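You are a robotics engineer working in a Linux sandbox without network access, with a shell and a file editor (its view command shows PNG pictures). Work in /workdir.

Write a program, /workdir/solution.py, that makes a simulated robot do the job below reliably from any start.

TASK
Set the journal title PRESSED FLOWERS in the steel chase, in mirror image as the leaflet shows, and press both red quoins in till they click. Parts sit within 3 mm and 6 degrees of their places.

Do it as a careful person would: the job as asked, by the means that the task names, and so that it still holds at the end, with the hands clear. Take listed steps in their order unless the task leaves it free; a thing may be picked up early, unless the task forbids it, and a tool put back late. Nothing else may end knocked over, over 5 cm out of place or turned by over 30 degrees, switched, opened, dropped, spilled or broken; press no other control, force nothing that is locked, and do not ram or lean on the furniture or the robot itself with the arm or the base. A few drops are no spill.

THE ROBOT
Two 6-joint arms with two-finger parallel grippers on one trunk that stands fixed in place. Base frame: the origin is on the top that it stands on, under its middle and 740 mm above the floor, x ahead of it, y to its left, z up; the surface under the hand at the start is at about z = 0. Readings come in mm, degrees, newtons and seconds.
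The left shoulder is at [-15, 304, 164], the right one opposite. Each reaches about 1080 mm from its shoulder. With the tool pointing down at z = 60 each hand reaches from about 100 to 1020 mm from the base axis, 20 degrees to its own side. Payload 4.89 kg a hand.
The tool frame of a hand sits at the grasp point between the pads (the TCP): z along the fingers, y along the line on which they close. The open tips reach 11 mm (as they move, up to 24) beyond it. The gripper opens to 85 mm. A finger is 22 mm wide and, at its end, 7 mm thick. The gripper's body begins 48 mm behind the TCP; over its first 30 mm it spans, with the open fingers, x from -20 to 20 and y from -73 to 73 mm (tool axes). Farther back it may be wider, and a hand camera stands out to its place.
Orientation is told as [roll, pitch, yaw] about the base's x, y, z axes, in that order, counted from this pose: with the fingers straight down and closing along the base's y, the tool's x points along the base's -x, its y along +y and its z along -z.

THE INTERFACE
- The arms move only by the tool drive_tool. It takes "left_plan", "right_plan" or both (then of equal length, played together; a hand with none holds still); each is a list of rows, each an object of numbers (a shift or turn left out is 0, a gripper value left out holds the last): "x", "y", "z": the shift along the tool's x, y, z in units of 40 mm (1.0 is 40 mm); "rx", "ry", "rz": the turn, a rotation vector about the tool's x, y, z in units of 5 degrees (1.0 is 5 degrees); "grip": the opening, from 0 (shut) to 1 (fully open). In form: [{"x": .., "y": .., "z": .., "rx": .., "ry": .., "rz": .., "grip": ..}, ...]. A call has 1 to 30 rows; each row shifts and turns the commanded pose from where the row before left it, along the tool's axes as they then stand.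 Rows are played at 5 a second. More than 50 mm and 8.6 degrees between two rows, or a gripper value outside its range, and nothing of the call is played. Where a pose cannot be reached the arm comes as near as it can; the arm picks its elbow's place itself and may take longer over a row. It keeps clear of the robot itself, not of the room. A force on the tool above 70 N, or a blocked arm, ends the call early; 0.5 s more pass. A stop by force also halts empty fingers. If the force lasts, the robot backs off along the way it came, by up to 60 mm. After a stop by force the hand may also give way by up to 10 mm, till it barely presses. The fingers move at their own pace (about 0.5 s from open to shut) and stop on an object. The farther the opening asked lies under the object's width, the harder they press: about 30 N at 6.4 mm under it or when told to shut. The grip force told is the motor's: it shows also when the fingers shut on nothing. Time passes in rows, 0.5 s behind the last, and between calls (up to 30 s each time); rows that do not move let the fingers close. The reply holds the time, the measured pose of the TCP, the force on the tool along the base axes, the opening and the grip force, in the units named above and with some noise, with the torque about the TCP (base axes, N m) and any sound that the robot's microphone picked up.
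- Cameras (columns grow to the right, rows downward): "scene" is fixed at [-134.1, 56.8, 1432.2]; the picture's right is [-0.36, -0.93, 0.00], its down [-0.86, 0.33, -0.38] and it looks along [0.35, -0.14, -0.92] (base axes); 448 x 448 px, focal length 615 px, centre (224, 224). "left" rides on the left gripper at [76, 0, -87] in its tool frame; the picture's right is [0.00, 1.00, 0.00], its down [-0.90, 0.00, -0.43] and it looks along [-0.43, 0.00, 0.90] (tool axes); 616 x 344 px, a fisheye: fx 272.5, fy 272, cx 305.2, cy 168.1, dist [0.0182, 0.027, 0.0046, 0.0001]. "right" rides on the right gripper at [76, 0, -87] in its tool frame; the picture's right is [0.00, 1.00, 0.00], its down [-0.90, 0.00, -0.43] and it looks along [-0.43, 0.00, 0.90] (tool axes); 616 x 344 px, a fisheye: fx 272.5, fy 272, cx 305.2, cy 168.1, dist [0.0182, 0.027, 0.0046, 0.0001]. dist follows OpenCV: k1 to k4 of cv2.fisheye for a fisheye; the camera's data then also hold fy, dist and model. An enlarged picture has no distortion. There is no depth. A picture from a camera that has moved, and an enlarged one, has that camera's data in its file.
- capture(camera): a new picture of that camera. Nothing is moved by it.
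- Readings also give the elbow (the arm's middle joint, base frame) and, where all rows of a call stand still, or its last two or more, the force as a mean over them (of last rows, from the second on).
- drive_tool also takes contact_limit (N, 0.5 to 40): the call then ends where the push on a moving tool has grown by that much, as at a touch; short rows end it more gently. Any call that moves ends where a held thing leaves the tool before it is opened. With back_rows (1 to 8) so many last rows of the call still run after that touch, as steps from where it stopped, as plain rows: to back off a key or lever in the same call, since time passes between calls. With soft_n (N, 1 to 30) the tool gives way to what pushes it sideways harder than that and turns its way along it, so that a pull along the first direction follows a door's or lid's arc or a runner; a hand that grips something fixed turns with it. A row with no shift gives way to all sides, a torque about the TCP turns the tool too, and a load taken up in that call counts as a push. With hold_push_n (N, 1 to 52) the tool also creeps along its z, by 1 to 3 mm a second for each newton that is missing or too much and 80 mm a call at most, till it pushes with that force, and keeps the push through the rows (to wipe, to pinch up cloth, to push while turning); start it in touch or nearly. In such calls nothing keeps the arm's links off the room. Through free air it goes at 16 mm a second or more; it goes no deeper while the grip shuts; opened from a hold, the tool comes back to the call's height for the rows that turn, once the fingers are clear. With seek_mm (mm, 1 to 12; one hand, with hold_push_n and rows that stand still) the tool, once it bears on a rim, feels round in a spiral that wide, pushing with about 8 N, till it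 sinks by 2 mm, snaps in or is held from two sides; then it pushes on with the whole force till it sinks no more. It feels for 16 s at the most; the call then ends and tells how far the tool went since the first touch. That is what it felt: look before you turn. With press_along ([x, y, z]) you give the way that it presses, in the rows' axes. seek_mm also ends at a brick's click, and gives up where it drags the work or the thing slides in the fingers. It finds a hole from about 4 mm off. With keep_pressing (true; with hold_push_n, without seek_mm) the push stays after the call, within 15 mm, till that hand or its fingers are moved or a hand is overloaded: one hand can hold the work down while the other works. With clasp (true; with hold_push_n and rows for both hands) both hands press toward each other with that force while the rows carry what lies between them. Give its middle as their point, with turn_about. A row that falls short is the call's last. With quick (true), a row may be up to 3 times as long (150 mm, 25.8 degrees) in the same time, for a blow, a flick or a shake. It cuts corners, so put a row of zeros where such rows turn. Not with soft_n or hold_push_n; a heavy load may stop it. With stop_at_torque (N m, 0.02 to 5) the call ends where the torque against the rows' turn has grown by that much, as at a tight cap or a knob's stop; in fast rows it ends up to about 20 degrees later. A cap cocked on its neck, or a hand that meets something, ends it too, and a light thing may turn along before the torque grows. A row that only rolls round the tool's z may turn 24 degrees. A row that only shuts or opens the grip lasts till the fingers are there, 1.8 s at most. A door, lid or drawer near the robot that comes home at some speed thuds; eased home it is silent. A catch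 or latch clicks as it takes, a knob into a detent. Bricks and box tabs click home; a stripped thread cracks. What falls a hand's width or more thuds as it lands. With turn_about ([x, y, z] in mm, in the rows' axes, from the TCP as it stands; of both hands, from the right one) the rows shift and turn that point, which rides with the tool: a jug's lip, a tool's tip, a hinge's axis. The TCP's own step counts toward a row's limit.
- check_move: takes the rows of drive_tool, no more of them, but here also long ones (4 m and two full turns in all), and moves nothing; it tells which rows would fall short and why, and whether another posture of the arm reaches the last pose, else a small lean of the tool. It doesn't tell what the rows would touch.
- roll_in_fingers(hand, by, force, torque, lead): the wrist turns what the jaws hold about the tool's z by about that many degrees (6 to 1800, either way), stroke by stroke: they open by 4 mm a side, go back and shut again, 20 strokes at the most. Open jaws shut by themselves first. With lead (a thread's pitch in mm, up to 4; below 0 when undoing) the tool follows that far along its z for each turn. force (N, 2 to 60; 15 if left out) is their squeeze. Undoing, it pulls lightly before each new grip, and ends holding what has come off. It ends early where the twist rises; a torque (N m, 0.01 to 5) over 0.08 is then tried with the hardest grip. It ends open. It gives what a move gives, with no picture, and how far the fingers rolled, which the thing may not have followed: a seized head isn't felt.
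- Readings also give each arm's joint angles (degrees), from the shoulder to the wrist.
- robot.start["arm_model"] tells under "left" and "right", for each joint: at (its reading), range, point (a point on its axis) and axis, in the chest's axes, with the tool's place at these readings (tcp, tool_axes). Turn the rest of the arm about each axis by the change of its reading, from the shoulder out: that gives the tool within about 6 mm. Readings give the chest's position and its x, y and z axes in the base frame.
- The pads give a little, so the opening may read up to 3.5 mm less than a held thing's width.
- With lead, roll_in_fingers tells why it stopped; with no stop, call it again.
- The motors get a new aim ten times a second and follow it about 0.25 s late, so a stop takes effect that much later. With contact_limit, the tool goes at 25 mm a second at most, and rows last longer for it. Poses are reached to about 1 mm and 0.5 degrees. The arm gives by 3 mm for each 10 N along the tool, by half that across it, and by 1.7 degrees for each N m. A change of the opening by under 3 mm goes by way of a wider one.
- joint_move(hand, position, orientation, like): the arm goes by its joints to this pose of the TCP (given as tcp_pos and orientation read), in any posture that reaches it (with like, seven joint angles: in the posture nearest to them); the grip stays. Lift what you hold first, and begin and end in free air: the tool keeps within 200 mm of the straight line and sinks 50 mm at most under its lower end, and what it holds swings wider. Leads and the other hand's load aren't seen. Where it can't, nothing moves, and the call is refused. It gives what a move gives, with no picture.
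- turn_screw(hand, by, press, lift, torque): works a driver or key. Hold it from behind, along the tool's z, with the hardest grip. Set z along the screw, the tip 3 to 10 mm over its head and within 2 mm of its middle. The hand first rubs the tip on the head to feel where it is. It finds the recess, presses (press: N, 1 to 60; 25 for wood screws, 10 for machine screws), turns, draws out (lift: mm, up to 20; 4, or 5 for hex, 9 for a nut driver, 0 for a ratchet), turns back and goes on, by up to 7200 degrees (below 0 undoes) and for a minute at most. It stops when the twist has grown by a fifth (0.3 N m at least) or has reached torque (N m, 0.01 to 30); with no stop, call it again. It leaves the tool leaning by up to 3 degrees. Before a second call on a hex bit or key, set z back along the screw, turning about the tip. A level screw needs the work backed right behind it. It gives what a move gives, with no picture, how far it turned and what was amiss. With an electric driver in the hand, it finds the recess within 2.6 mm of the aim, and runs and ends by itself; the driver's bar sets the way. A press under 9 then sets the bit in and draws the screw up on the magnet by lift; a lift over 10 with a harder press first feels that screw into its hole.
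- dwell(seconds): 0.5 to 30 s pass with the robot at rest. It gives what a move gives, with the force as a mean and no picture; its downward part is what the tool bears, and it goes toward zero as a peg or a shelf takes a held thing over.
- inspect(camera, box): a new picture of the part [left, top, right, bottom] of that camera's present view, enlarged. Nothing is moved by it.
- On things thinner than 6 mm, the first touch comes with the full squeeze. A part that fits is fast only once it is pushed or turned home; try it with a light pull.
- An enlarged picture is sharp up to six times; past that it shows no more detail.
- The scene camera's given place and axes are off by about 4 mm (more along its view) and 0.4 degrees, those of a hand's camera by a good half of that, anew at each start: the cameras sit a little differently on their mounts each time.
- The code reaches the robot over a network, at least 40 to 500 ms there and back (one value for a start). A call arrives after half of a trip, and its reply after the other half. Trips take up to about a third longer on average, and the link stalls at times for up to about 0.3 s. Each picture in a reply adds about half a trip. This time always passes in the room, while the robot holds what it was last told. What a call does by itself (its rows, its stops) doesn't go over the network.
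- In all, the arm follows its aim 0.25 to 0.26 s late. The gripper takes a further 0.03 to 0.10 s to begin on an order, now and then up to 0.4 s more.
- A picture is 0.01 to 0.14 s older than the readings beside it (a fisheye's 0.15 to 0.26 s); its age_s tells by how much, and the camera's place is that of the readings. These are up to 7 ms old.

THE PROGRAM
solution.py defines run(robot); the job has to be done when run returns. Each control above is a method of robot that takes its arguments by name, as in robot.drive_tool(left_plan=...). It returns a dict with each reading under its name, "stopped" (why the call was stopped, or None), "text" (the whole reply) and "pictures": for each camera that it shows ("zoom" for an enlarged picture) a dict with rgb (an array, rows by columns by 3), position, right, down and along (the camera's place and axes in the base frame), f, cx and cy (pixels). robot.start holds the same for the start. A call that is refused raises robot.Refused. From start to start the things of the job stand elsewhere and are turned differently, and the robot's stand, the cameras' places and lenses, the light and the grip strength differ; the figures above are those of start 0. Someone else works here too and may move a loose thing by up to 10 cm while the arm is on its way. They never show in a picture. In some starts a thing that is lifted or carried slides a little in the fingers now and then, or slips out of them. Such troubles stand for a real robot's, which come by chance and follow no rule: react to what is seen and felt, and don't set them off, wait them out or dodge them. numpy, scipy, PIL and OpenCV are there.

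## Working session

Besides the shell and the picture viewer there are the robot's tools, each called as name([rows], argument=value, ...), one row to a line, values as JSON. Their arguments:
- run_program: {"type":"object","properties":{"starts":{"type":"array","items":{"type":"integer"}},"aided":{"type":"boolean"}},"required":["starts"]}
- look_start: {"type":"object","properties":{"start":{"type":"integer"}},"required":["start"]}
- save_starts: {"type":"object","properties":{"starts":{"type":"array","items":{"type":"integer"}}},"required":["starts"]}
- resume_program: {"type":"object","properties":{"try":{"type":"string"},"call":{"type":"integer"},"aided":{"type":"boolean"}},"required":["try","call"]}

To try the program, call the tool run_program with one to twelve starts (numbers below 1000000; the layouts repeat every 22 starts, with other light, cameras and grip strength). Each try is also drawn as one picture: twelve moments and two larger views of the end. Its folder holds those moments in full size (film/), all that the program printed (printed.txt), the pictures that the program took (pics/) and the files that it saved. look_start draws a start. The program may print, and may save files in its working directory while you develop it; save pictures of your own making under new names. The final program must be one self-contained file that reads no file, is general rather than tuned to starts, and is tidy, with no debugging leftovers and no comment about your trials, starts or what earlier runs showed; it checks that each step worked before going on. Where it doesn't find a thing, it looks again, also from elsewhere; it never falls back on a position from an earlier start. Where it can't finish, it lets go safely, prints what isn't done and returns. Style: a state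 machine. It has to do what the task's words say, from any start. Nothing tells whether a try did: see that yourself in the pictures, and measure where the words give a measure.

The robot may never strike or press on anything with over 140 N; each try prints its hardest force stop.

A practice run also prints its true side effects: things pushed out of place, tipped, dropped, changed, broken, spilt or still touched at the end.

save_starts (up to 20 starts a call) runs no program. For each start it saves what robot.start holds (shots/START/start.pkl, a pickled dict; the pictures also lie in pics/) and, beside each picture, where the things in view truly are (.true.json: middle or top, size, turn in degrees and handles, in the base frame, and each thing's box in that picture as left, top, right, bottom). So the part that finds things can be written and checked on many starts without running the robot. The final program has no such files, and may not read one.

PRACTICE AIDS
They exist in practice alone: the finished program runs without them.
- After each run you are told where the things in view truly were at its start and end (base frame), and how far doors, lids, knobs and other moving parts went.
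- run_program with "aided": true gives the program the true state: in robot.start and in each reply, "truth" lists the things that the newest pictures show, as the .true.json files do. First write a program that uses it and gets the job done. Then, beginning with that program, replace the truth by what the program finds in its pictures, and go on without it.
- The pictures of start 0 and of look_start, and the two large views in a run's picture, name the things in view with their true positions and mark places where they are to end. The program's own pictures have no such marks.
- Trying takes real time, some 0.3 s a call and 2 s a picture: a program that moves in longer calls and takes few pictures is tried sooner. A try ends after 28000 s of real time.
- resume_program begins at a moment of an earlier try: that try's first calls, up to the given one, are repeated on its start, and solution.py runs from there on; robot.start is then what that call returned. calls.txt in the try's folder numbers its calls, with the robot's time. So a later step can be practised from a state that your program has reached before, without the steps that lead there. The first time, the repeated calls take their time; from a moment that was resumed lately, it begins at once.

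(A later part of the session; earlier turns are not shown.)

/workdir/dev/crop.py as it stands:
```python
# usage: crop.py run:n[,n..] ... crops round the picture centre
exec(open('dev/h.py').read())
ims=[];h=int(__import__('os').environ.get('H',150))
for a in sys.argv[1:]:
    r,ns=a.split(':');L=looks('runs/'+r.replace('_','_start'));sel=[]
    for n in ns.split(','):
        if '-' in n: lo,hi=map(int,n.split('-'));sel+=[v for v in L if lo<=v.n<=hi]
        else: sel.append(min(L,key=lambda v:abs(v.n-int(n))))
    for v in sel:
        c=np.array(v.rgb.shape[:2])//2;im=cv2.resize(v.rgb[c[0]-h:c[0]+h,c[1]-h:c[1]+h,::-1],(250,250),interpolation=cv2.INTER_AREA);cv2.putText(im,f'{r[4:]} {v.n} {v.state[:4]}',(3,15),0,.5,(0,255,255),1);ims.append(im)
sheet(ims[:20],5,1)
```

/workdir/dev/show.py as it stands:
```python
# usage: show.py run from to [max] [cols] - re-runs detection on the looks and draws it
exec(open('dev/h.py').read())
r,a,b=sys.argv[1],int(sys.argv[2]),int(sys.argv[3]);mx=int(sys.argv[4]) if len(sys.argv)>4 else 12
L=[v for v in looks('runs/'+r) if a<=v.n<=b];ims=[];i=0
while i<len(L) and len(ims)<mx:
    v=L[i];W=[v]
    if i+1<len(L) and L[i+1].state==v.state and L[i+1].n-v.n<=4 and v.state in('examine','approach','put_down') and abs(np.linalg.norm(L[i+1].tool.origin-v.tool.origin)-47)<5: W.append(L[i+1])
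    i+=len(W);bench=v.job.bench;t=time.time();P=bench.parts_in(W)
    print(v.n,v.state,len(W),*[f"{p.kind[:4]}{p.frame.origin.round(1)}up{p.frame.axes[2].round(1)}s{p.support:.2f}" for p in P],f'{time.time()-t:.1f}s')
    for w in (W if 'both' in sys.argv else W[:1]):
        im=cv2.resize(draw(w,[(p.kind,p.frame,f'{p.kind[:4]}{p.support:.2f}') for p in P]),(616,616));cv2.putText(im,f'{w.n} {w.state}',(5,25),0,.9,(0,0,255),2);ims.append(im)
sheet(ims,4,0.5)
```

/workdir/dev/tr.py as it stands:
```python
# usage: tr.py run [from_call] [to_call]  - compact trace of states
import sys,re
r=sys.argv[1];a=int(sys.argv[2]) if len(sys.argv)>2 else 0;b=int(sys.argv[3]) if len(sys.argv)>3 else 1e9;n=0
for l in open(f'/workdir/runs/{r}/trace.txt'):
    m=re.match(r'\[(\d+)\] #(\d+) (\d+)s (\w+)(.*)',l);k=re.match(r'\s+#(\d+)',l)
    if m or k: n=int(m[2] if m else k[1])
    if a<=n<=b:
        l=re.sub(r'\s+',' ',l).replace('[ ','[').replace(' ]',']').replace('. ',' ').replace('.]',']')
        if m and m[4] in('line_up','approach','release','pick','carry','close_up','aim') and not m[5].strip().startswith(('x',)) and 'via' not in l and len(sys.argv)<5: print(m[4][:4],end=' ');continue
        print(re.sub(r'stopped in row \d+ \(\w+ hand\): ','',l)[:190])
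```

View /workdir/dev/v.png

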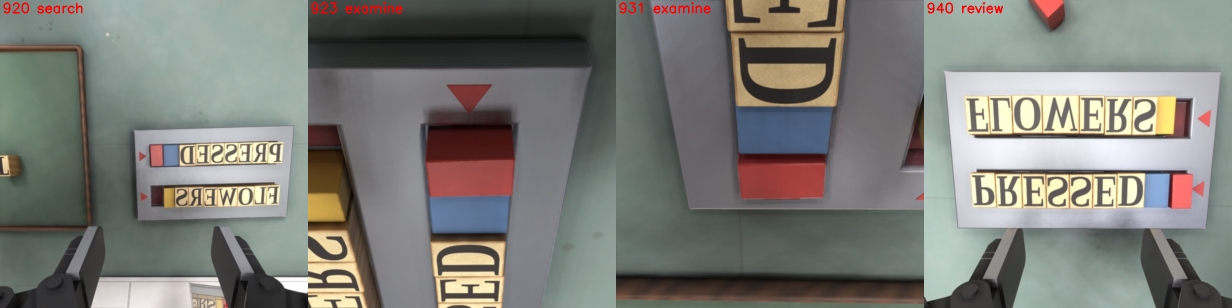

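```bash
cd /workdir; python3 dev/tr.py 028_start97 797 830 | cut -c1-160 | grep -v "choose $" | head -8; python3 dev/tr.py 028_start97 905 935 | cut -c1-160 | grep -v "choose $" | head; echo; python3 dev/tr.py 028_start110 631 900 | cut -c1-160 | grep -v "choose $\|search | *\(cpu. \)*$" | head -70
```

```text
[13] #797 1054s choose R [261.96 -176.99 11.5] s0.60 right [0 0 46] op36.0 
appr [13] #800 1062s search | 
[13] #803 1062s choose R [263.04 -172.84 11.5] s0.84 left [0 0 41] op33.0 
appr [13] #809 1079s search | 
[13] #813 1079s choose R [263.55 -173.59 11.5] s0.88 left [0 0 -139] op33.0 
appr [13] #816 1090s search | 
[13] #819 1090s choose R [263.08 -173.68 11.5] s0.88 right [0 0 131] op30.0 via [230 -220 11.5] 
appr [13] #826 1110s search | 
[13] #907 1242s search | 
[13] #910 1242s choose R [262.76 -173.35 11.5] s0.88 right [0 0 -138] op36.0 via [230 -220 11.5] 
appr [13] #916 1259s search | 
[13] #919 1259s choose R [263.04 -173.08 11.5] s0.84 right [0 0 41] op36.0 via [230 -220 11.5] 
appr [13] #922 1266s search | 
[13] #925 1266s choose R [263.09 -173.05 11.5] s0.83 right [0 24 131] op30.0 via [230 -220 11.5] cpu4 
appr line appr [13] #932 1290s search | 
[13] #935 1290s choose R [263.13 -173.24 11.5] s0.83 right [0 24 -49] op30.0 via [230 -220 11.5] cpu4 
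appr 

[16] #631 827s review amiss [] empty [16, 17] 
[16] #634 827s choose quoin [452.69 -422.75 16.5] s0.83 right [0 0 83] op36.0 
appr line pick [16] #650 846s lose 
[16] #654 849s choose quoin [467.34 -373.96 10.5] s0.89 right [0 0 83] op36.0 
appr line pick DROP quoin row 2 of 9 [-186.76 -98.66 78.6] 
carr [16] #669 869s lose 
[16] #673 872s choose quoin [470.65 -305.77 16.5] s0.49 right [0 0 -56] op25.8 via [370 -240 10.5] 
[16] #684 885s choose quoin [479.91 -321.84 16.5] s0.77 right [0 0 17] op36.0 
appr line  #694 touch pos [474.4, -323.8, 46.8] F [-0.2, -0.3, 1.4] op 35.4 
pick [16] #695 896s choose quoin [480.54 -321.65 10.5] s0.82 right [0 0 16] op36.0 
appr line  #705 touch pos [486.7, -319.6, 46.9] F [-0.1, -0.1, 1.3] op 36.2 
pick [16] #706 906s choose quoin [480.45 -321.45 10.5] s0.85 right [0 0 -164] op36.0 
appr line  #716 touch pos [474.0, -323.6, 47.0] F [-0.1, 0.5, 1.4] op 35.9 
pick [16] #717 921s choose quoin [479.64 -321.85 10.5] s0.75 right [0 0 -164] op36.0 
appr line  #727 touch pos [485.2, -320.6, 46.7] F [-0.5, 0.2, 0.9] op 35.9 
pick [16] #728 931s choose quoin [479.72 -321.82 10.5] s0.78 left [0 0 16] op36.0 
appr line  #741 touch pos [473.4, -324.1, 46.9] F [0.1, -0.7, 0.9] op 35.5 
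pick [16] #742 949s choose quoin [480 -321.93 10.5] s0.72 left [0 0 16] op36.0 
appr line  #752 touch pos [486.5, -320.0, 46.9] F [0.2, -0.6, 1.0] op 35.5 
pick [16] #753 958s choose quoin [479.85 -321.99 10.5] s0.73 left [0 0 -163] op36.0 
appr line  #763 touch pos [473.7, -323.4, 46.8] F [-0.5, 1.2, 0.8] op 35.5 
pick [16] #764 973s choose quoin [480.03 -321.56 10.5] s0.81 left [0 0 -164] op36.0 
appr line  #774 touch pos [485.5, -320.7, 46.7] F [0.3, 0.5, 0.9] op 36.0 
pick [16] #775 982s choose quoin [479.12 -321.9 10.5] s0.72 right [0 0 -74] op25.8 via [370 -240 10.5] 
appr [16] #786 998s line_up quoin [480.37 -322.31 10.5] s0.83 right [0 0 -74] op25.8 via [370 -240 10.5] 
pick  held s0.88 d[0.72 0.7 -1.74] rot[0 -0 -0.78] 
carr  #796 touch pos [368.9, -240.2, 40.8] F [0.0, -0.8, 1.2] op 13.8 
[16] #793 1020s put_down | 
[16] #805 1020s choose quoin [369.7 -240.02 16.5] s0.90 right [0 0 -151] op36.0 
appr line pick  held s0.77 d[0.59 1.29 -1.51] rot[0 0 0.17] 
carr aim  #825 touch pos [256.8, -120.3, 40.9] F [-1.0, 0.6, -0.8] op 24.0 ['heard: snap'] ['heard'] 
[16] #821 1044s lower off [0.11 0.68 1.72] F[0.42 1.09 -0.8] 
[16] #825 1044s press off [0.11 0.68 1.72] F[0.42 1.09 -0.8] 
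 #826 None pos [256.8, -120.1, 41.9] F [0.2, 0.6, -0.2] op 31.7 ['heard: pop'] ['heard'] 
rele [16] #827 1047s verify quoin s1.00 chase d[0.15 0.64 0] d[0 0 0] 
[17] #870 1104s search | quoi@[-217.9 -214.1 12]up[0 1 0]s0.58 
[17] #875 1104s choose quoin [467.98 -301.5 12] s0.58 right [0 -0 24] op25.8 via [370 -240 12] 
appr [17] #883 1110s line_up quoin [470.67 -299.77 12] s0.91 right [-0 -35 45] op25.8 via [370 -240 10.5] 
appr [17] #891 1116s line_up quoin [470.96 -298.87 12] s0.83 right [0 -35 46] op25.8 via [370 -240 10.5] 
pick carr  #900 touch pos [379.5, -222.4, 30.3] F [-0.2, 0.0, 1.0] op 14.1 
[17] #897 1140s put_down | 
```

```bash
cd /workdir; python3 dev/tr.py 028_start109 543 760 | cut -c1-180 | grep -v "choose $\|line_up\|touch pos" | head -40; echo;  python3 dev/tr.py 028_start109 918 1125 | cut -c1-180 | grep -v "choose $" | head -50; echo; python3 dev/tr.py 028_start95 815 920 | cut -c1-180 | grep -v "choose $" | head -30
```

```text
[12] #543 809s examine E*:4 | E@[275.2 67.9 8.3]up[-1 0 -0]s0.93 
[12] #578 809s choose E [459.78 225.48 8.25] s0.93 left [0 0 -8] op36.0 via [370 220 8.25] 
[12] #594 844s put_down | bloc@[189.1 97.6 9.1]up[-1 0 0]s0.90 
[12] #606 871s examine E*:3 | E@[189.1 97 8.3]up[-1 0 0]s0.97 cpu5 
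[12] #630 871s choose E [369.15 219.03 8.25] s0.97 left [0 -0 1] op36.0 via [350 200 8.25] 
[12] #645 907s put_down | bloc@[163.2 88.1 9.1]up[-1 0 0]s0.86 
[12] #657 934s examine E*:3 | E@[163.4 87.4 8.3]up[-1 0 0]s0.98 cpu4 
[12] #681 934s choose E [349.14 200.2 8.25] s0.98 right [0 -25 180] op36.0 via [390 220 11.5] 
pick carr [12] #697 966s divert 
[12] #699 981s put_down | E@[152.7 112.3 7.9]up[-1 0 0]s0.77 
[12] #711 981s choose E [329.67 219.09 7.9] s0.77 left [0 45 -0] op36.0 via [350 220 11.5] 
[12] #729 1022s put_down | thin@[154.6 119.5 21]up[0.8 0.3 0.5]s0.60 
[12] #736 1022s choose E [352.17 221.15 11.5] s0.88 left [0 44 30] op36.0 via [370 140 11.5] 
pick  held s0.98 d[1.04 0.42 -1.24] rot[-0 -0.61 0.36] 
[12] #751 1063s put_down | thin@[154.6 119.5 21]up[0.8 0.3 0.5]s0.60 
[12] #758 1063s choose E [370.19 141.48 11.5] s0.93 left [0 0 30] op36.0 
appr 

[16] #918 1279s review amiss [] empty [16, 17] 
[16] #921 1279s choose quoin [264.88 -70.34 16.5] s0.89 right [0 0 128] op36.0 
appr line pick DROP quoin [-2.5 3.74 2.48] 
carr [16] #936 1299s lose 
[16] #937 1306s search | thin@[154.5 119.9 21]up[0.8 0.3 0.5]s0.60 quoi@[-68.5 25 14.5]up[0 0 1]s0.00 
[16] #940 1322s examine | thin@[154.5 119.9 21]up[0.8 0.3 0.5]s0.60 quoi@[-92.1 23.8 19.9]up[1 0 0]s0.92 
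[16] #956 1322s choose quoin [138.31 42.55 19.9] s0.92 right [0 0 176] op33.0 via [150 160 6.9] 
appr [16] #964 1329s line_up quoin [138.46 42.77 19.9] s0.89 right [-0 0 -5] op33.0 via [150 160 6.9] 
appr [16] #972 1341s line_up quoin [138.85 42.84 19.9] s0.85 left [0 0 -184] op33.0 via [150 160 6.9] 
appr [16] #984 1362s line_up quoin [138.19 42.89 19.9] s0.85 left [-0 0 -5] op33.0 via [150 160 6.9] 
appr [16] #992 1374s line_up quoin [138.55 43.07 19.9] s0.85 left [-0 12 86] op36.0 via [150 160 6.9] 
appr [16] #1000 1382s line_up quoin [138.29 43.11 19.9] s0.89 left [0 12 85] op36.0 via [150 160 6.9] 
pick carr  #1012 touch pos [156.3, 162.9, 30.0] F [1.5, -0.4, -0.1] op 23.9 
[16] #1009 1413s put_down | thin@[154.5 119.9 21]up[0.8 0.3 0.5]s0.60 quoi@[-33.6 127.9 6.9]up[1 0 0]s0.90 
[16] #1021 1417s review amiss [] empty [16, 17] 
[16] #1024 1417s choose quoin [276.94 -151.19 16.5] s0.88 left [0 0 -99] op36.0 
appr line pick  held s0.75 d[1.31 0.02 -2.49] rot[0 0 -0.1] 
carr aim  #1046 touch pos [152.4, 50.3, 40.6] F [0.1, -0.8, 0.3] op 23.9 
[16] #1041 1448s lower off [0.2 0.17 2.69] F[-0.22 -0.78 0.3] 
 #1047 touch pos [152.5, 50.3, 40.6] F [-0.5, -0.3, 0.8] op 23.9 ['heard: snap'] ['heard'] 
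[16] #1046 1451s press off [0.29 0.13 2.69] F[-0.58 -0.08 0.8] 
rele [16] #1049 1453s verify quoin s1.00 chase d[0.13 0.36 0] d[0 0 0] 
[17] #1051 1453s choose quoin [152.09 161.2 6.9] s0.90 left [-0 -25 30] op36.0 via [170 180 10.5] 
appr [17] #1059 1464s line_up quoin [152.47 161.36 6.9] s0.86 left [0 -25 30] op36.0 via [170 180 10.5] 
pick carr  #1069 touch pos [189.4, 191.6, 24.1] F [-0.2, 0.0, -0.5] op 24.0 
[17] #1066 1492s put_down | thin@[154.4 119.3 21]up[0.8 0.3 0.5]s0.60 
[17] #1078 1492s choose quoin [169.5 180.57 10.5] s0.93 left [0 0 -150] op36.0 
appr line pick  held s0.75 d[1.32 -0.2 -2.51] rot[0 0 -0.9] 
carr aim [17] #1096 1514s divert 
 held s0.79 d[-0.25 0.4 0.29] rot[-0 0 -0.35] 
carr  #1102 touch pos [145.6, 192.5, 36.0] F [-0.3, 0.1, 0.0] op 24.2 
[17] #1099 1530s put_down | thin@[154.8 119.7 21]up[0.8 0.3 0.5]s0.60 
[17] #1111 1530s choose quoin [149.1 198.64 10.5] s0.88 left [0 0 -120] op36.0 
appr line pick  held s0.73 d[1.64 0.31 -2.8] rot[-0 -0 -0.27] 
carr 

[15] #815 1121s choose narrow spacer [164.77 -100.99 10] s0.88 right [0 0 -78] op36.0 
appr line pick DROP narrow spacer [4.12 0.23 3.5] 
carr [15] #833 1144s lose 
[15] #834 1147s search | narr@[-54.7 -25 14]up[0 0 1]s0.00 narr@[-121.5 1.5 12.2]up[-1 0 0]s0.83 
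[15] #837 1168s examine | narr@[-121.5 1.5 12.2]up[-1 0 0]s0.83 
[15] #855 1176s review amiss [] empty [15, 16, 17] 
[15] #859 1176s choose narrow spacer [301.42 130.97 12.25] s0.83 right [0 45 56] op36.0 via [170 140 10] 
appr [15] #867 1183s line_up narrow spacer [301.18 131.83 6.25] s0.92 right [0 45 57] op36.0 via [170 140 10] 
 #869 touch pos [310.6, 148.6, 34.8] F [-0.7, 0.0, 0.6] op 35.9 
pick [15] #870 1190s choose narrow spacer [301.18 131.83 6.25] s0.92 left [0 45 57] op36.0 via [170 140 10] 
appr [15] #880 1203s line_up narrow spacer [301.57 131.41 6.25] s0.91 left [-0 45 57] op36.0 via [170 140 10] 
 #882 touch pos [312.4, 145.5, 34.9] F [-0.3, -1.0, 1.7] op 36.1 
pick [15] #883 1209s choose narrow spacer [301.57 131.41 6.25] s0.91 left [0 -45 -123] op36.0 via [170 140 10] 
appr [15] #891 1219s line_up narrow spacer [301.02 131.56 6.25] s0.83 left [0 -45 -123] op36.0 via [170 140 10] 
 #893 touch pos [311.5, 146.8, 34.8] F [1.2, 0.2, 0.9] op 36.1 
pick [15] #894 1225s choose narrow spacer [301.02 131.56 6.25] s0.83 left [0 45 -123] op30.0 via [170 140 10] 
appr [15] #902 1232s line_up narrow spacer [301.67 132.24 6.25] s0.85 left [0 45 -123] op33.0 via [170 140 10] 
pick carr  #912 touch pos [189.4, 151.4, 28.4] F [0.3, 0.0, 0.5] op 23.8 
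[15] #909 1260s put_down | 
```

```bash
cd /workdir; grep -ho "heard: [a-z, ]*" runs/*/trace.txt | sort | uniq -c; grep -B4 -A3 "heard: .*pop" runs/*/trace.txt | sed 's/runs.//; s/.trace.txt//' | cut -c1-200; grep -h "heard: snap" runs/02[3568]*/trace.txt | grep -o "pos \[.*\] F" | sed 's/.*, //; s/\].*//' | sort -n | tr '\n' ' '; python3 dev/crop.py 028_110:821-830,925-941
```

```text
      1 heard: pop
     85 heard: snap
028_start110-[16] #820 1038s aim chase s0.89 d[ 0.1  -0.31  0.  ] -0.03
028_start110-      #825 stopped in row 8 (right hand): touch pos [256.8, -120.3, 40.9] F [-1.0, 0.6, -0.8] op 24.0 ['heard: snap'] ['heard'] 
028_start110-[16] #821 1044s lower off [0.11 0.68 1.72] F[ 0.42  1.09 -0.8 ]
028_start110-[16] #825 1044s press off [0.11 0.68 1.72] F[ 0.42  1.09 -0.8 ]
028_start110:      #826 None pos [256.8, -120.1, 41.9] F [0.2, 0.6, -0.2] op 31.7 ['heard: pop'] ['heard'] 
028_start110-[16] #825 1047s release 
028_start110-[16] #827 1047s verify quoin s1.00 chase d[0.15 0.64 0.  ] d[0. 0. 0.]
028_start110-[17] #829 1047s choose 
39.3 39.4 39.8 39.8 39.9 39.9 40.0 40.0 40.0 40.0 40.0 40.1 40.1 40.1 40.1 40.1 40.1 40.1 40.1 40.2 40.2 40.2 40.3 40.3 40.3 40.3 40.3 40.4 40.4 40.4 40.4 40.4 40.5 40.5 40.5 40.6 40.6 40.6 40.6 40.6 40.6 40.6 40.7 40.7 40.7 40.7 40.7 40.7 40.7 40.7 40.7 40.7 40.8 40.8 40.8 40.8 40.9 40.9 40.9 40.9 40.9 41.0 41.0 41.0 41.0 41.1 41.1 41.1 41.1 41.1 41.1 41.1 41.2 41.2 41.2 41.2 41.3 41.5 41.5 41.6 43.2 43.6 61.7 
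```

View /workdir/dev/v.png

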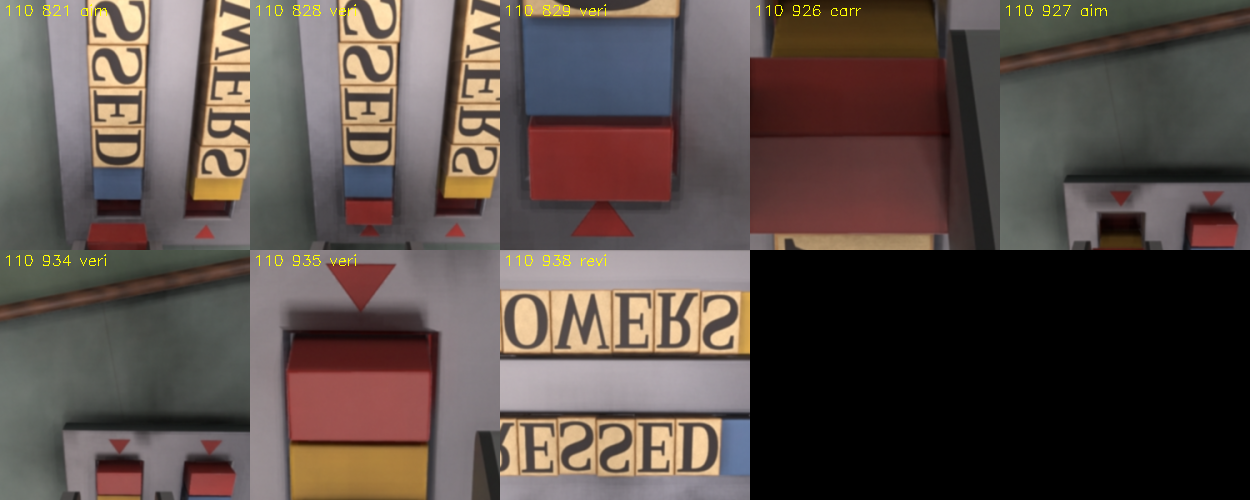

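```bash
cd /workdir; python3 dev/show.py 028_start97 798 830 8
```

```text
800 approach 1 thin[ 266.5 -169.3   17.5]up[0. 0. 1.]s0.50 0.6s
803 search 1 T[ 325.9 -256.5   11.5]up[0. 0. 1.]s0.91 R[ 263.  -172.8   11.5]up[0. 0. 1.]s0.84 1.0s
809 approach 1 bloc[ 264.7 -168.5   20.1]up[-0.2  0.3 -0.9]s0.72 0.9s
813 search 1 T[ 326.5 -257.2   11.5]up[0. 0. 1.]s0.93 R[ 263.6 -173.6   11.5]up[0. 0. 1.]s0.88 quoi[111.6 -23.7  10.5]up[0. 0. 1.]s0.88 0.9s
816 approach 1 wide[ 262.7 -170.6   17.5]up[0. 0. 1.]s0.42 0.5s
819 search 1 T[ 325.9 -257.4   11.5]up[0. 0. 1.]s0.93 R[ 263.1 -173.7   11.5]up[0. 0. 1.]s0.88 0.9s
826 approach 1 bloc[ 257.1 -164.7   11.5]up[0. 0. 1.]s0.52 0.4s
829 search 1 T[ 325.9 -256.7   11.5]up[0. 0. 1.]s0.92 R[ 263.1 -173.    11.5]up[0. 0. 1.]s0.83 1.0s
```

View /workdir/dev/v.png

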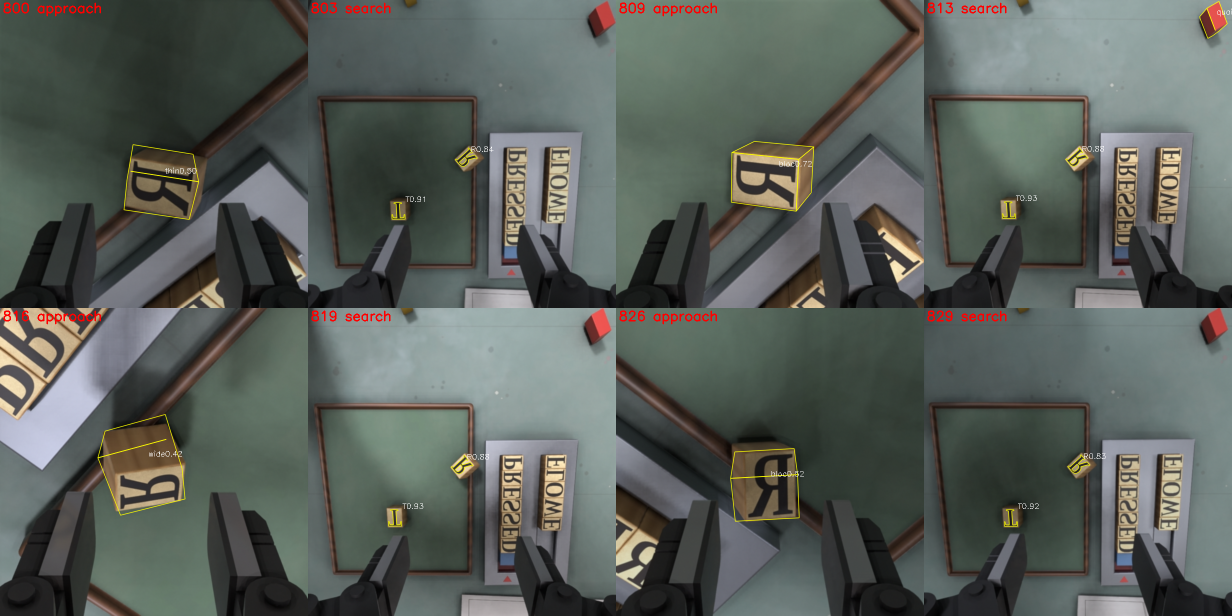

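```bash
cd /workdir && cat dev/build.sh && dev/build.sh && wc -l solution.py src/*.py
```

```text
#!/bin/bash
cd /workdir; cat src/*.py "$@" > solution.py; python3 -c "import ast;ast.parse(open('solution.py').read())"
  1770 solution.py
    27 src/00_head.py
    24 src/05_things.py
    36 src/10_glyphs.py
   301 src/20_motion.py
   288 src/30_vision.py
   265 src/35_parts.py
   325 src/40_bench.py
   504 src/50_job.py
  3540 total
```

```bash
cd /workdir && cat src/00_head.py src/05_things.py src/20_motion.py
```

```text
"""Sets PRESSED FLOWERS in the steel chase, in mirror image, and locks both rows with the red quoins.

Units are mm, degrees and newtons, in the robot's base frame unless said otherwise.
"""
import collections
import contextlib
import copy
import functools
import itertools
import math

import cv2
import numpy as np
from scipy import ndimage
from scipy.spatial import ConvexHull
from scipy.spatial.transform import Rotation

# The robot.
X, Y, Z = np.eye(3)
TOOL_DOWN = np.diag([-1.0, 1.0, -1.0])
FULL_OPENING = 85.0
PAD_HALF_WIDTH = 11.0
CAMERA_AXES = np.array([[0.0, -0.902, -0.431], [1.0, 0.0, 0.0], [0.0, -0.431, 0.902]])   # in the tool frame
CAMERA_PLACE = np.array([76.0, 0.0, -87.5])
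FISHEYE_FOCAL, FISHEYE_CENTRE, FISHEYE_SIZE = 275.0, np.array([305.0, 168.0]), np.array([616, 344])
MAST_POLE = (np.array([0.0, 0.0, 110.0]), np.array([-170.0, 0.0, 900.0]), 22.0)


# The job. A part's frame lies at its middle: x along the row, y up the letter, z out of its face.
# The chase's frame lies on the table: x toward the closed end of its two pockets.
DEPTH = 24.0
WIDTHS = dict(P=17, R=18, E=16.5, S=16, D=19, F=15.5, L=15, O=19.5, W=24, B=17.5, T=18.5)
BLOCKS = {"thin block": 15.8, "block": 18.2, "wide block": 24}      # letters whose faces haven't been read
SIZES = {kind: np.array([width, DEPTH, 23.0]) for kind, width in (WIDTHS | BLOCKS).items()}
SIZES.update({"wide spacer": np.array([18.0, DEPTH, 20.0]), "narrow spacer": np.array([12.5, DEPTH, 20.0]),
              "quoin": np.array([13.8, DEPTH, 21.0])})
ROWS = ((25.0, [*"PRESSED", "wide spacer"]), (-25.0, [*"FLOWERS", "narrow spacer"]))
DECOYS = ("B", "T")
CHASE_SIZE = np.array([190.0, 112.0, 13.0])
BARS = (0.0, 46.7, -46.7)                         # the middles of the chase's long bars
POCKET_END, POCKET_FLOOR, TYPE_TOP = 76.0, 4.0, 27.0
QUOIN_TAPER, QUOIN_FOOT = 6.5, (3.7, 0, 0)        # how high its foot is bevelled, and by how much
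EDGE_LOSS, EDGE_LOSS_HELD = 0.13, 0.33            # how far inside its size a part's silhouette shows
TRAY_FLOOR = 6.0
LEAFLET_WIDTH, LEAFLET_LENGTH, LEAFLET_SLOPE = 418.0, 302.0, 61.0

# Weights of log red, green and blue by which each thing stands out from what is round it by about 1.
TINTS = {"ink": (-0.9, 0, 0), "wide spacer": (-2.6, 1, 1.6), "narrow spacer": (0.7, 0.7, -1.4), "quoin": (1.2, -1.2, 0),
         "crease": (0.7, 0.7, 0.7), "chase": (5, -10, 5), "leaflet": (1.5, 0, 0)} | dict.fromkeys(BLOCKS, (2, 0, -2))
# The same for the tops of the plain parts against wood and steel.
TOP_TINTS = {"quoin": (0.8, -1.2, 0.4), "narrow spacer": (-0.5, 1.6, -1.1), "wide spacer": (-2.6, 1, 1.6)}
# --------------------------------------------------------------------------- geometry
# A tool pose is (x, y, z, roll, pitch, yaw); its yaw is not wrapped, so it also tells the wrist's turn.


def wrap(degrees):
    return (degrees + 180.0) % 360.0 - 180.0


def unit(v):
    return v / np.linalg.norm(v, axis=-1, keepdims=True)


def turn(axis, degrees):
    return Rotation.from_euler(axis, degrees, degrees=True).as_matrix()


def heading(v):
    return math.degrees(math.atan2(v[1], v[0]))


def axes_of(pose):
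    return turn("xyz", np.asarray(pose, float)[..., 3:]) @ TOOL_DOWN


def shifted(pose, by):
    return np.r_[pose[:3] + by, pose[3:]]


def tip_reach(opening):
    """How far the finger tips stand beyond the TCP."""
    return 24.3 - 57.2 + math.sqrt(57.2 ** 2 - (opening / 2 - 6.2) ** 2)


class Frame:
    """A rigid placement: axes in columns, and an origin."""

    def __init__(self, axes, origin):
        self.axes = np.asarray(axes, float)
        self.origin = np.asarray(origin, float)

    @classmethod
    def flat(cls, x, y, z, yaw):
        return cls(turn("z", yaw), (x, y, z))

    @classmethod
    def tool(cls, pose):
        return cls(axes_of(pose), pose[:3])

    @property
    def yaw(self):
        return heading(self.axes[:, 0])

    def __call__(self, points):
        return np.asarray(points, float) @ self.axes.T + self.origin

    def __matmul__(self, other):
        return Frame(self.axes @ other.axes, self(other.origin))

    def inverse(self):
        return Frame(self.axes.T, -self.origin @ self.axes)

    def nudged(self, step):
        """Shifted by step[:3] and turned about its origin by the rotation vector step[3:] (radians)."""
        return Frame(cv2.Rodrigues(np.array(step[3:], float))[0] @ self.axes, self.origin + step[:3])


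class Box:
    """An obstacle, with the distance to keep from it."""

    def __init__(self, frame, size, margin):
        self.frame, self.half, self.margin = frame, np.asarray(size, float) / 2, margin

    def distance(self, points):
        over = np.abs((points - self.frame.origin) @ self.frame.axes) - self.half
        return np.linalg.norm(np.maximum(over, 0), axis=-1) + np.minimum(over.max(-1), 0)


def capsule_distance(points, start, end, radius):
    """Points (poses, n, 3) against one capsule for each pose."""
    start, along = start[..., None, :], (end - start)[..., None, :]
    share = np.clip(((points - start) * along).sum(-1) / (along * along).sum(-1), 0, 1)
    return np.linalg.norm(points - start - share[..., None] * along, axis=-1) - radius


def hand_balls(opening):
    """The hand as balls (x, y, z, radius) in the tool frame."""
    tip, half = tip_reach(opening), opening / 2
    balls = [(0, 0, -70, 24), (0, 0, -105, 42), (0, 0, -140, 42), (83, 0, -98, 23), (55, 0, -115, 14),
             (-44, -10, -92, 20), (-44, 10, -92, 20)]
    for s in (-1, 1):
        for x in (-10.5, -5.5, 0, 5.5, 10.5):
            for y, back in ((0.5, 0.5), (6.5, 0.5), (0.5, 8), (9.5, 8), (0.5, 16), (13, 16), (13, 26)):
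                balls.append((x, s * (half + y), tip - back, 0.5))
        for x in (-8, 8):
            balls += [(x, s * (half + 17), tip - 46, 13), (x, s * (half / 2 + 37), tip - 68, 13),
                      (x, s * 60, -66, 14), (x, s * 35, -70, 14)]
    return np.array(balls, float)


def interpolate(path, step, swing):
    """Poses along a path of way points, at most step mm and swing degrees apart."""
    poses = [path[0]]
    for a, b in zip(path[:-1], path[1:]):
        count = math.ceil(max(np.linalg.norm(b[:3] - a[:3]) / step, np.linalg.norm(b[3:] - a[3:]) / swing, 1))
        poses += list(np.linspace(a, b, count + 1)[1:])
    return np.array(poses)


def rows_along(poses):
    """The rows of drive_tool that lead from the first pose through the others."""
    axes, rows = axes_of(poses), []
    for i in range(len(poses) - 1):
        shift = (poses[i + 1, :3] - poses[i, :3]) @ axes[i] / 40
        spin = Rotation.from_matrix(axes[i].T @ axes[i + 1]).as_rotvec(degrees=True) / 5
        rows.append(dict(zip(("x", "y", "z", "rx", "ry", "rz"), map(float, np.r_[shift, spin]))))
    return rows


# --------------------------------------------------------------------------- arms


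class Arm:
    """One arm: its readings, its shape for collision tests and its moves."""

    def __init__(self, robot, name):
        self.robot, self.name = robot, name
        self.side = 1 if name == "left" else -1
        self.base = np.add(robot.start["chest position"], robot.start["arm_model"][name]["point"][0])
        self.park = np.r_[self.base[:2] + (220, self.side * 290), 290, 0, 0, self.side * 90]
        self.mount = Frame(np.eye(3), np.zeros(3))      # the true camera in the frame of the given one
        self.table = None                               # the table's colour in this arm's camera
        self.other, self.clicked = None, False
        self.read(robot.start)
        self.stance = self.pose                         # where it waits while the other arm works

    def read(self, reply):
        self.pose = self.unwound(np.r_[reply[self.name + "_tcp_pos"], reply[self.name + "_orientation"]])
        self.opening = reply[self.name + "_opening"]
        self.loaded = self.opening > 5 and reply[self.name + "_grip_force"] > 5
        self.force = np.linalg.norm(reply[self.name + "_ft_force"])
        self.stopped = bool(reply.get("stopped"))
        self.clicked |= "snap" in reply.get("heard", "")

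    def solve(self, poses):
        """For each pose: how far it is within the joints' ranges, the last joint's angle, the links as capsules."""
        poses = np.atleast_2d(poses)
        axes, up = axes_of(poses), np.array([0.0, 0.0, 1.0])
        tool_x, tool_z = axes[:, :, 0], axes[:, :, 2]
        hub = poses[:, :3] - 242 * tool_z
        out = hub - self.base
        radius = np.hypot(out[:, 0], out[:, 1])
        bearing = np.arctan2(out[:, 1], out[:, 0]) + self.side * np.arcsin(np.minimum(134 / radius, 1))
        ahead = np.c_[np.cos(bearing), np.sin(bearing), 0 * bearing]
        aside = self.side * np.cross(ahead, up)
        link = unit(self.side * np.cross(aside, tool_z))
        wrist = hub - 100 * link
        far, high = ((wrist - self.base) * ahead).sum(1), wrist[:, 2] - self.base[2]
        span = np.hypot(far, high)
        bend = np.arccos(np.clip((span ** 2 - 425 ** 2 - 392 ** 2) / (2 * 425 * 392), -1, 1))
        lean = np.arctan2(far, high) - np.arctan2(392 * np.sin(bend), 425 + 392 * np.cos(bend))
        elbow = self.base + 425 * (np.sin(lean)[:, None] * ahead + np.cos(lean)[:, None] * up)
        rough = poses[:, 5] - np.degrees(bearing)
        exact = np.degrees(np.arctan2((np.cross(link, tool_x) * tool_z).sum(1), -(link * tool_x).sum(1)))
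        twist = rough + wrap(exact - rough)
        slack = np.min([radius - 175, span - 150, 795 - span, far - 20, 164 - np.abs(twist),
                        np.degrees(lean) + 88, 50 - np.degrees(np.arcsin(np.abs((aside * tool_z).sum(1))))], axis=0)
        foot = self.base * (1, 1, 0) + 0 * ahead
        links = [(foot, foot + 45 * up, 78), (foot + 60 * up, foot + 175 * up, 62),
                 (self.base + 38 * aside, self.base + 155 * aside, 62),
                 (self.base + 138 * aside, elbow + 138 * aside, 52), (elbow + 155 * aside, elbow + 10 * aside, 60),
                 (elbow + 7 * aside, wrist - 127 * aside, 42), (wrist - 145 * aside, wrist, 42),
                 (wrist, hub, 42), (hub - 20 * tool_z, hub + 100 * tool_z, 42)]
        return slack, twist, links

    def unwound(self, pose):
        """The same pose with the yaw that the last joint can take."""
        pose = np.array(pose, float)
        pose[5] -= 360 * round(self.solve(pose)[1][0] / 360)
        return pose

    def pose_for(self, tool):
        return self.unwound(np.r_[tool.origin, Rotation.from_matrix(tool.axes @ TOOL_DOWN).as_euler("xyz", degrees=True)])

    def capsules(self):
        """The waiting arm, with its hand."""
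        tool = Frame.tool(self.stance)
        links = [(a[0], b[0], radius) for a, b, radius in self.solve(self.stance)[2]]
        return links + [(tool((0, 0, -40)), tool((0, 0, -100)), 80), (tool((0, 0, -110)), tool((83, 0, -98)), 30)]

    def clearance(self, poses, obstacles, opening, load=None):
        """The least room to spare over these poses; below 0 where one is out of reach or too near something."""
        poses = np.atleast_2d(poses)
        slack, _, links = self.solve(poses)
        room = slack.min()
        if room < 0:
            return room
        balls = hand_balls(opening)
        if load is not None:
            balls = np.vstack([balls, np.c_[load, np.zeros(len(load))]])
        hand = np.einsum("nij,kj->nki", axes_of(poses), balls[:, :3]) + poses[:, None, :3]
        counts = (4, 10, 4, 10, 5, 3, 4)
        limbs = np.concatenate([np.linspace(a, b, n, axis=1) for (a, b, _), n in zip(links[2:], counts)], axis=1)
        girth = np.repeat([radius for _, _, radius in links[2:]], counts)
        points, radii = np.concatenate([limbs, hand], axis=1), np.r_[girth, balls[:, 3]]
        for first, own in ((sum(counts[:4]), links[:3]), (sum(counts[:6]), [links[3], links[5]])):
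            for link in own:
                room = min(room, (capsule_distance(points[:, first:], *link) - radii[first:]).min() - 15)
        for link in self.other.capsules() + [MAST_POLE]:
            room = min(room, (capsule_distance(points, *link) - radii).min() - 30)
        for box in obstacles:
            if room < 0:
                break
            low = points[..., 2] - radii < box.frame.origin[2] + np.abs(box.frame.axes[2]) @ box.half + 30
            if low.any():
                gaps = box.distance(points[low]) - np.broadcast_to(radii, low.shape)[low]
                room = min(room, gaps.min() - box.margin)
        return room

    def arc(self, a, b):
        """Way points from a to b that swing round the arm's base."""
        ends = [p[:2] - self.base[:2] for p in (a, b)]
        radii = np.linspace(*np.linalg.norm(ends, axis=1), 7)
        angles = np.radians(np.linspace(*map(heading, ends), 7))
        path = np.linspace(a, b, 7)
        path[:, :2] = self.base[:2] + radii[:, None] * np.c_[np.cos(angles), np.sin(angles)]
        return list(path)

    def routes(self, start, goal, obstacles, opening, load=None):
        """Clear paths from start to goal, the plainest first."""
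        floor = min(0, self.clearance(start, obstacles, opening, load) - 0.5)
        if self.clearance(goal, obstacles, opening, load) < floor:
            return

        def leg(a, b):
            for path in ([a, b], self.arc(a, b)):
                if self.clearance(interpolate(path, 15, 8), obstacles, opening, load) >= floor:
                    return path[1:]
            return None

        height, middle = max(start[2], goal[2]), (start[5] + goal[5]) / 2
        options = [[], [np.r_[start[:2], height, start[3:]], np.r_[goal[:2], height, goal[3:]]]]
        hubs = [np.array(xy) * (1, self.side) for xy in ((300, 0), (330, 180), (250, -150), (400, 350), (350, -330))]
        hubs.sort(key=lambda xy: np.linalg.norm(xy - start[:2]) + np.linalg.norm(xy - goal[:2]))
        for lift in (0, 60, 150):
            above = [np.r_[p[:2], height + lift, p[3:]] for p in (start, goal)]
            for xy in hubs:
                at = np.r_[xy, height + lift]
                for via in ([np.r_[at, 0, 0, middle]], [np.r_[at, start[3:]], np.r_[at, goal[3:]]]):
                    options += [via, [above[0]] + via + [above[1]]] if lift else [via]
        for via in options:
            path = [start]
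            for stop in via + [goal]:
                more = leg(path[-1], stop) if np.abs(stop - path[-1]).max() > 1e-6 else []
                if more is None:
                    break
                path += more
            else:
                yield path

    def allows(self, path):
        """Whether the robot's own test lets the arm follow the path."""
        poses = interpolate(path, 150, 40)[:31]
        return "fall short" not in self.robot.check_move(**{self.name + "_plan": rows_along(poses)})["text"]

    def drive(self, rows, **options):
        """Plays the rows; tells whether the tool was stopped, or has met something at their very end."""
        limit = self.force + options.get("contact_limit", np.inf) + 1.5
        for first in range(0, len(rows), 30):
            self.read(self.robot.drive_tool(**{self.name + "_plan": rows[first:first + 30]}, **options))
            self.stopped |= self.force > limit
            if self.stopped:
                break
        return self.stopped

    def follow(self, path, step=45.0, opening=None, **options):
        """Goes from where the tool stands through the way points, and comes to rest."""
        rows = rows_along(interpolate([self.pose] + list(path), step, 8.0)) + [{}]
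        if opening is not None:
            rows[0]["grip"] = opening / FULL_OPENING
        return self.drive(rows, **options)

    def settle(self, pose, within):
        """Corrects what the last move has left over; tells whether the tool is then near that pose."""
        for _ in range(3):
            if np.linalg.norm(self.pose[:3] - pose[:3]) < within and np.abs(self.pose[3:] - pose[3:]).max() < within:
                return True
            if self.follow([pose], contact_limit=6):
                return False
        return np.abs(self.pose - pose).max() < within + 1.5

    def grip(self, opening):
        self.drive([{"grip": opening / FULL_OPENING}, {}])

    def look(self, point, radius):
        """An enlarged picture of what lies within radius of a point."""
        ray = (Frame.tool(self.pose) @ Frame(CAMERA_AXES, CAMERA_PLACE)).inverse()(point)
        pixel = FISHEYE_CENTRE + FISHEYE_FOCAL * math.atan2(np.hypot(*ray[:2]), ray[2]) * unit(ray[:2] + 1e-9)
        half = FISHEYE_FOCAL * math.atan2(radius, np.linalg.norm(ray))
        pixel = np.clip(pixel, (half + 1, 12), FISHEYE_SIZE - (half + 2, 12))
        box = np.round(np.r_[pixel - (half, 10), pixel + (half, 10)]).astype(int).tolist()
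        return View(self.robot.inspect(camera=self.name, box=box)["pictures"]["zoom"], self)
```

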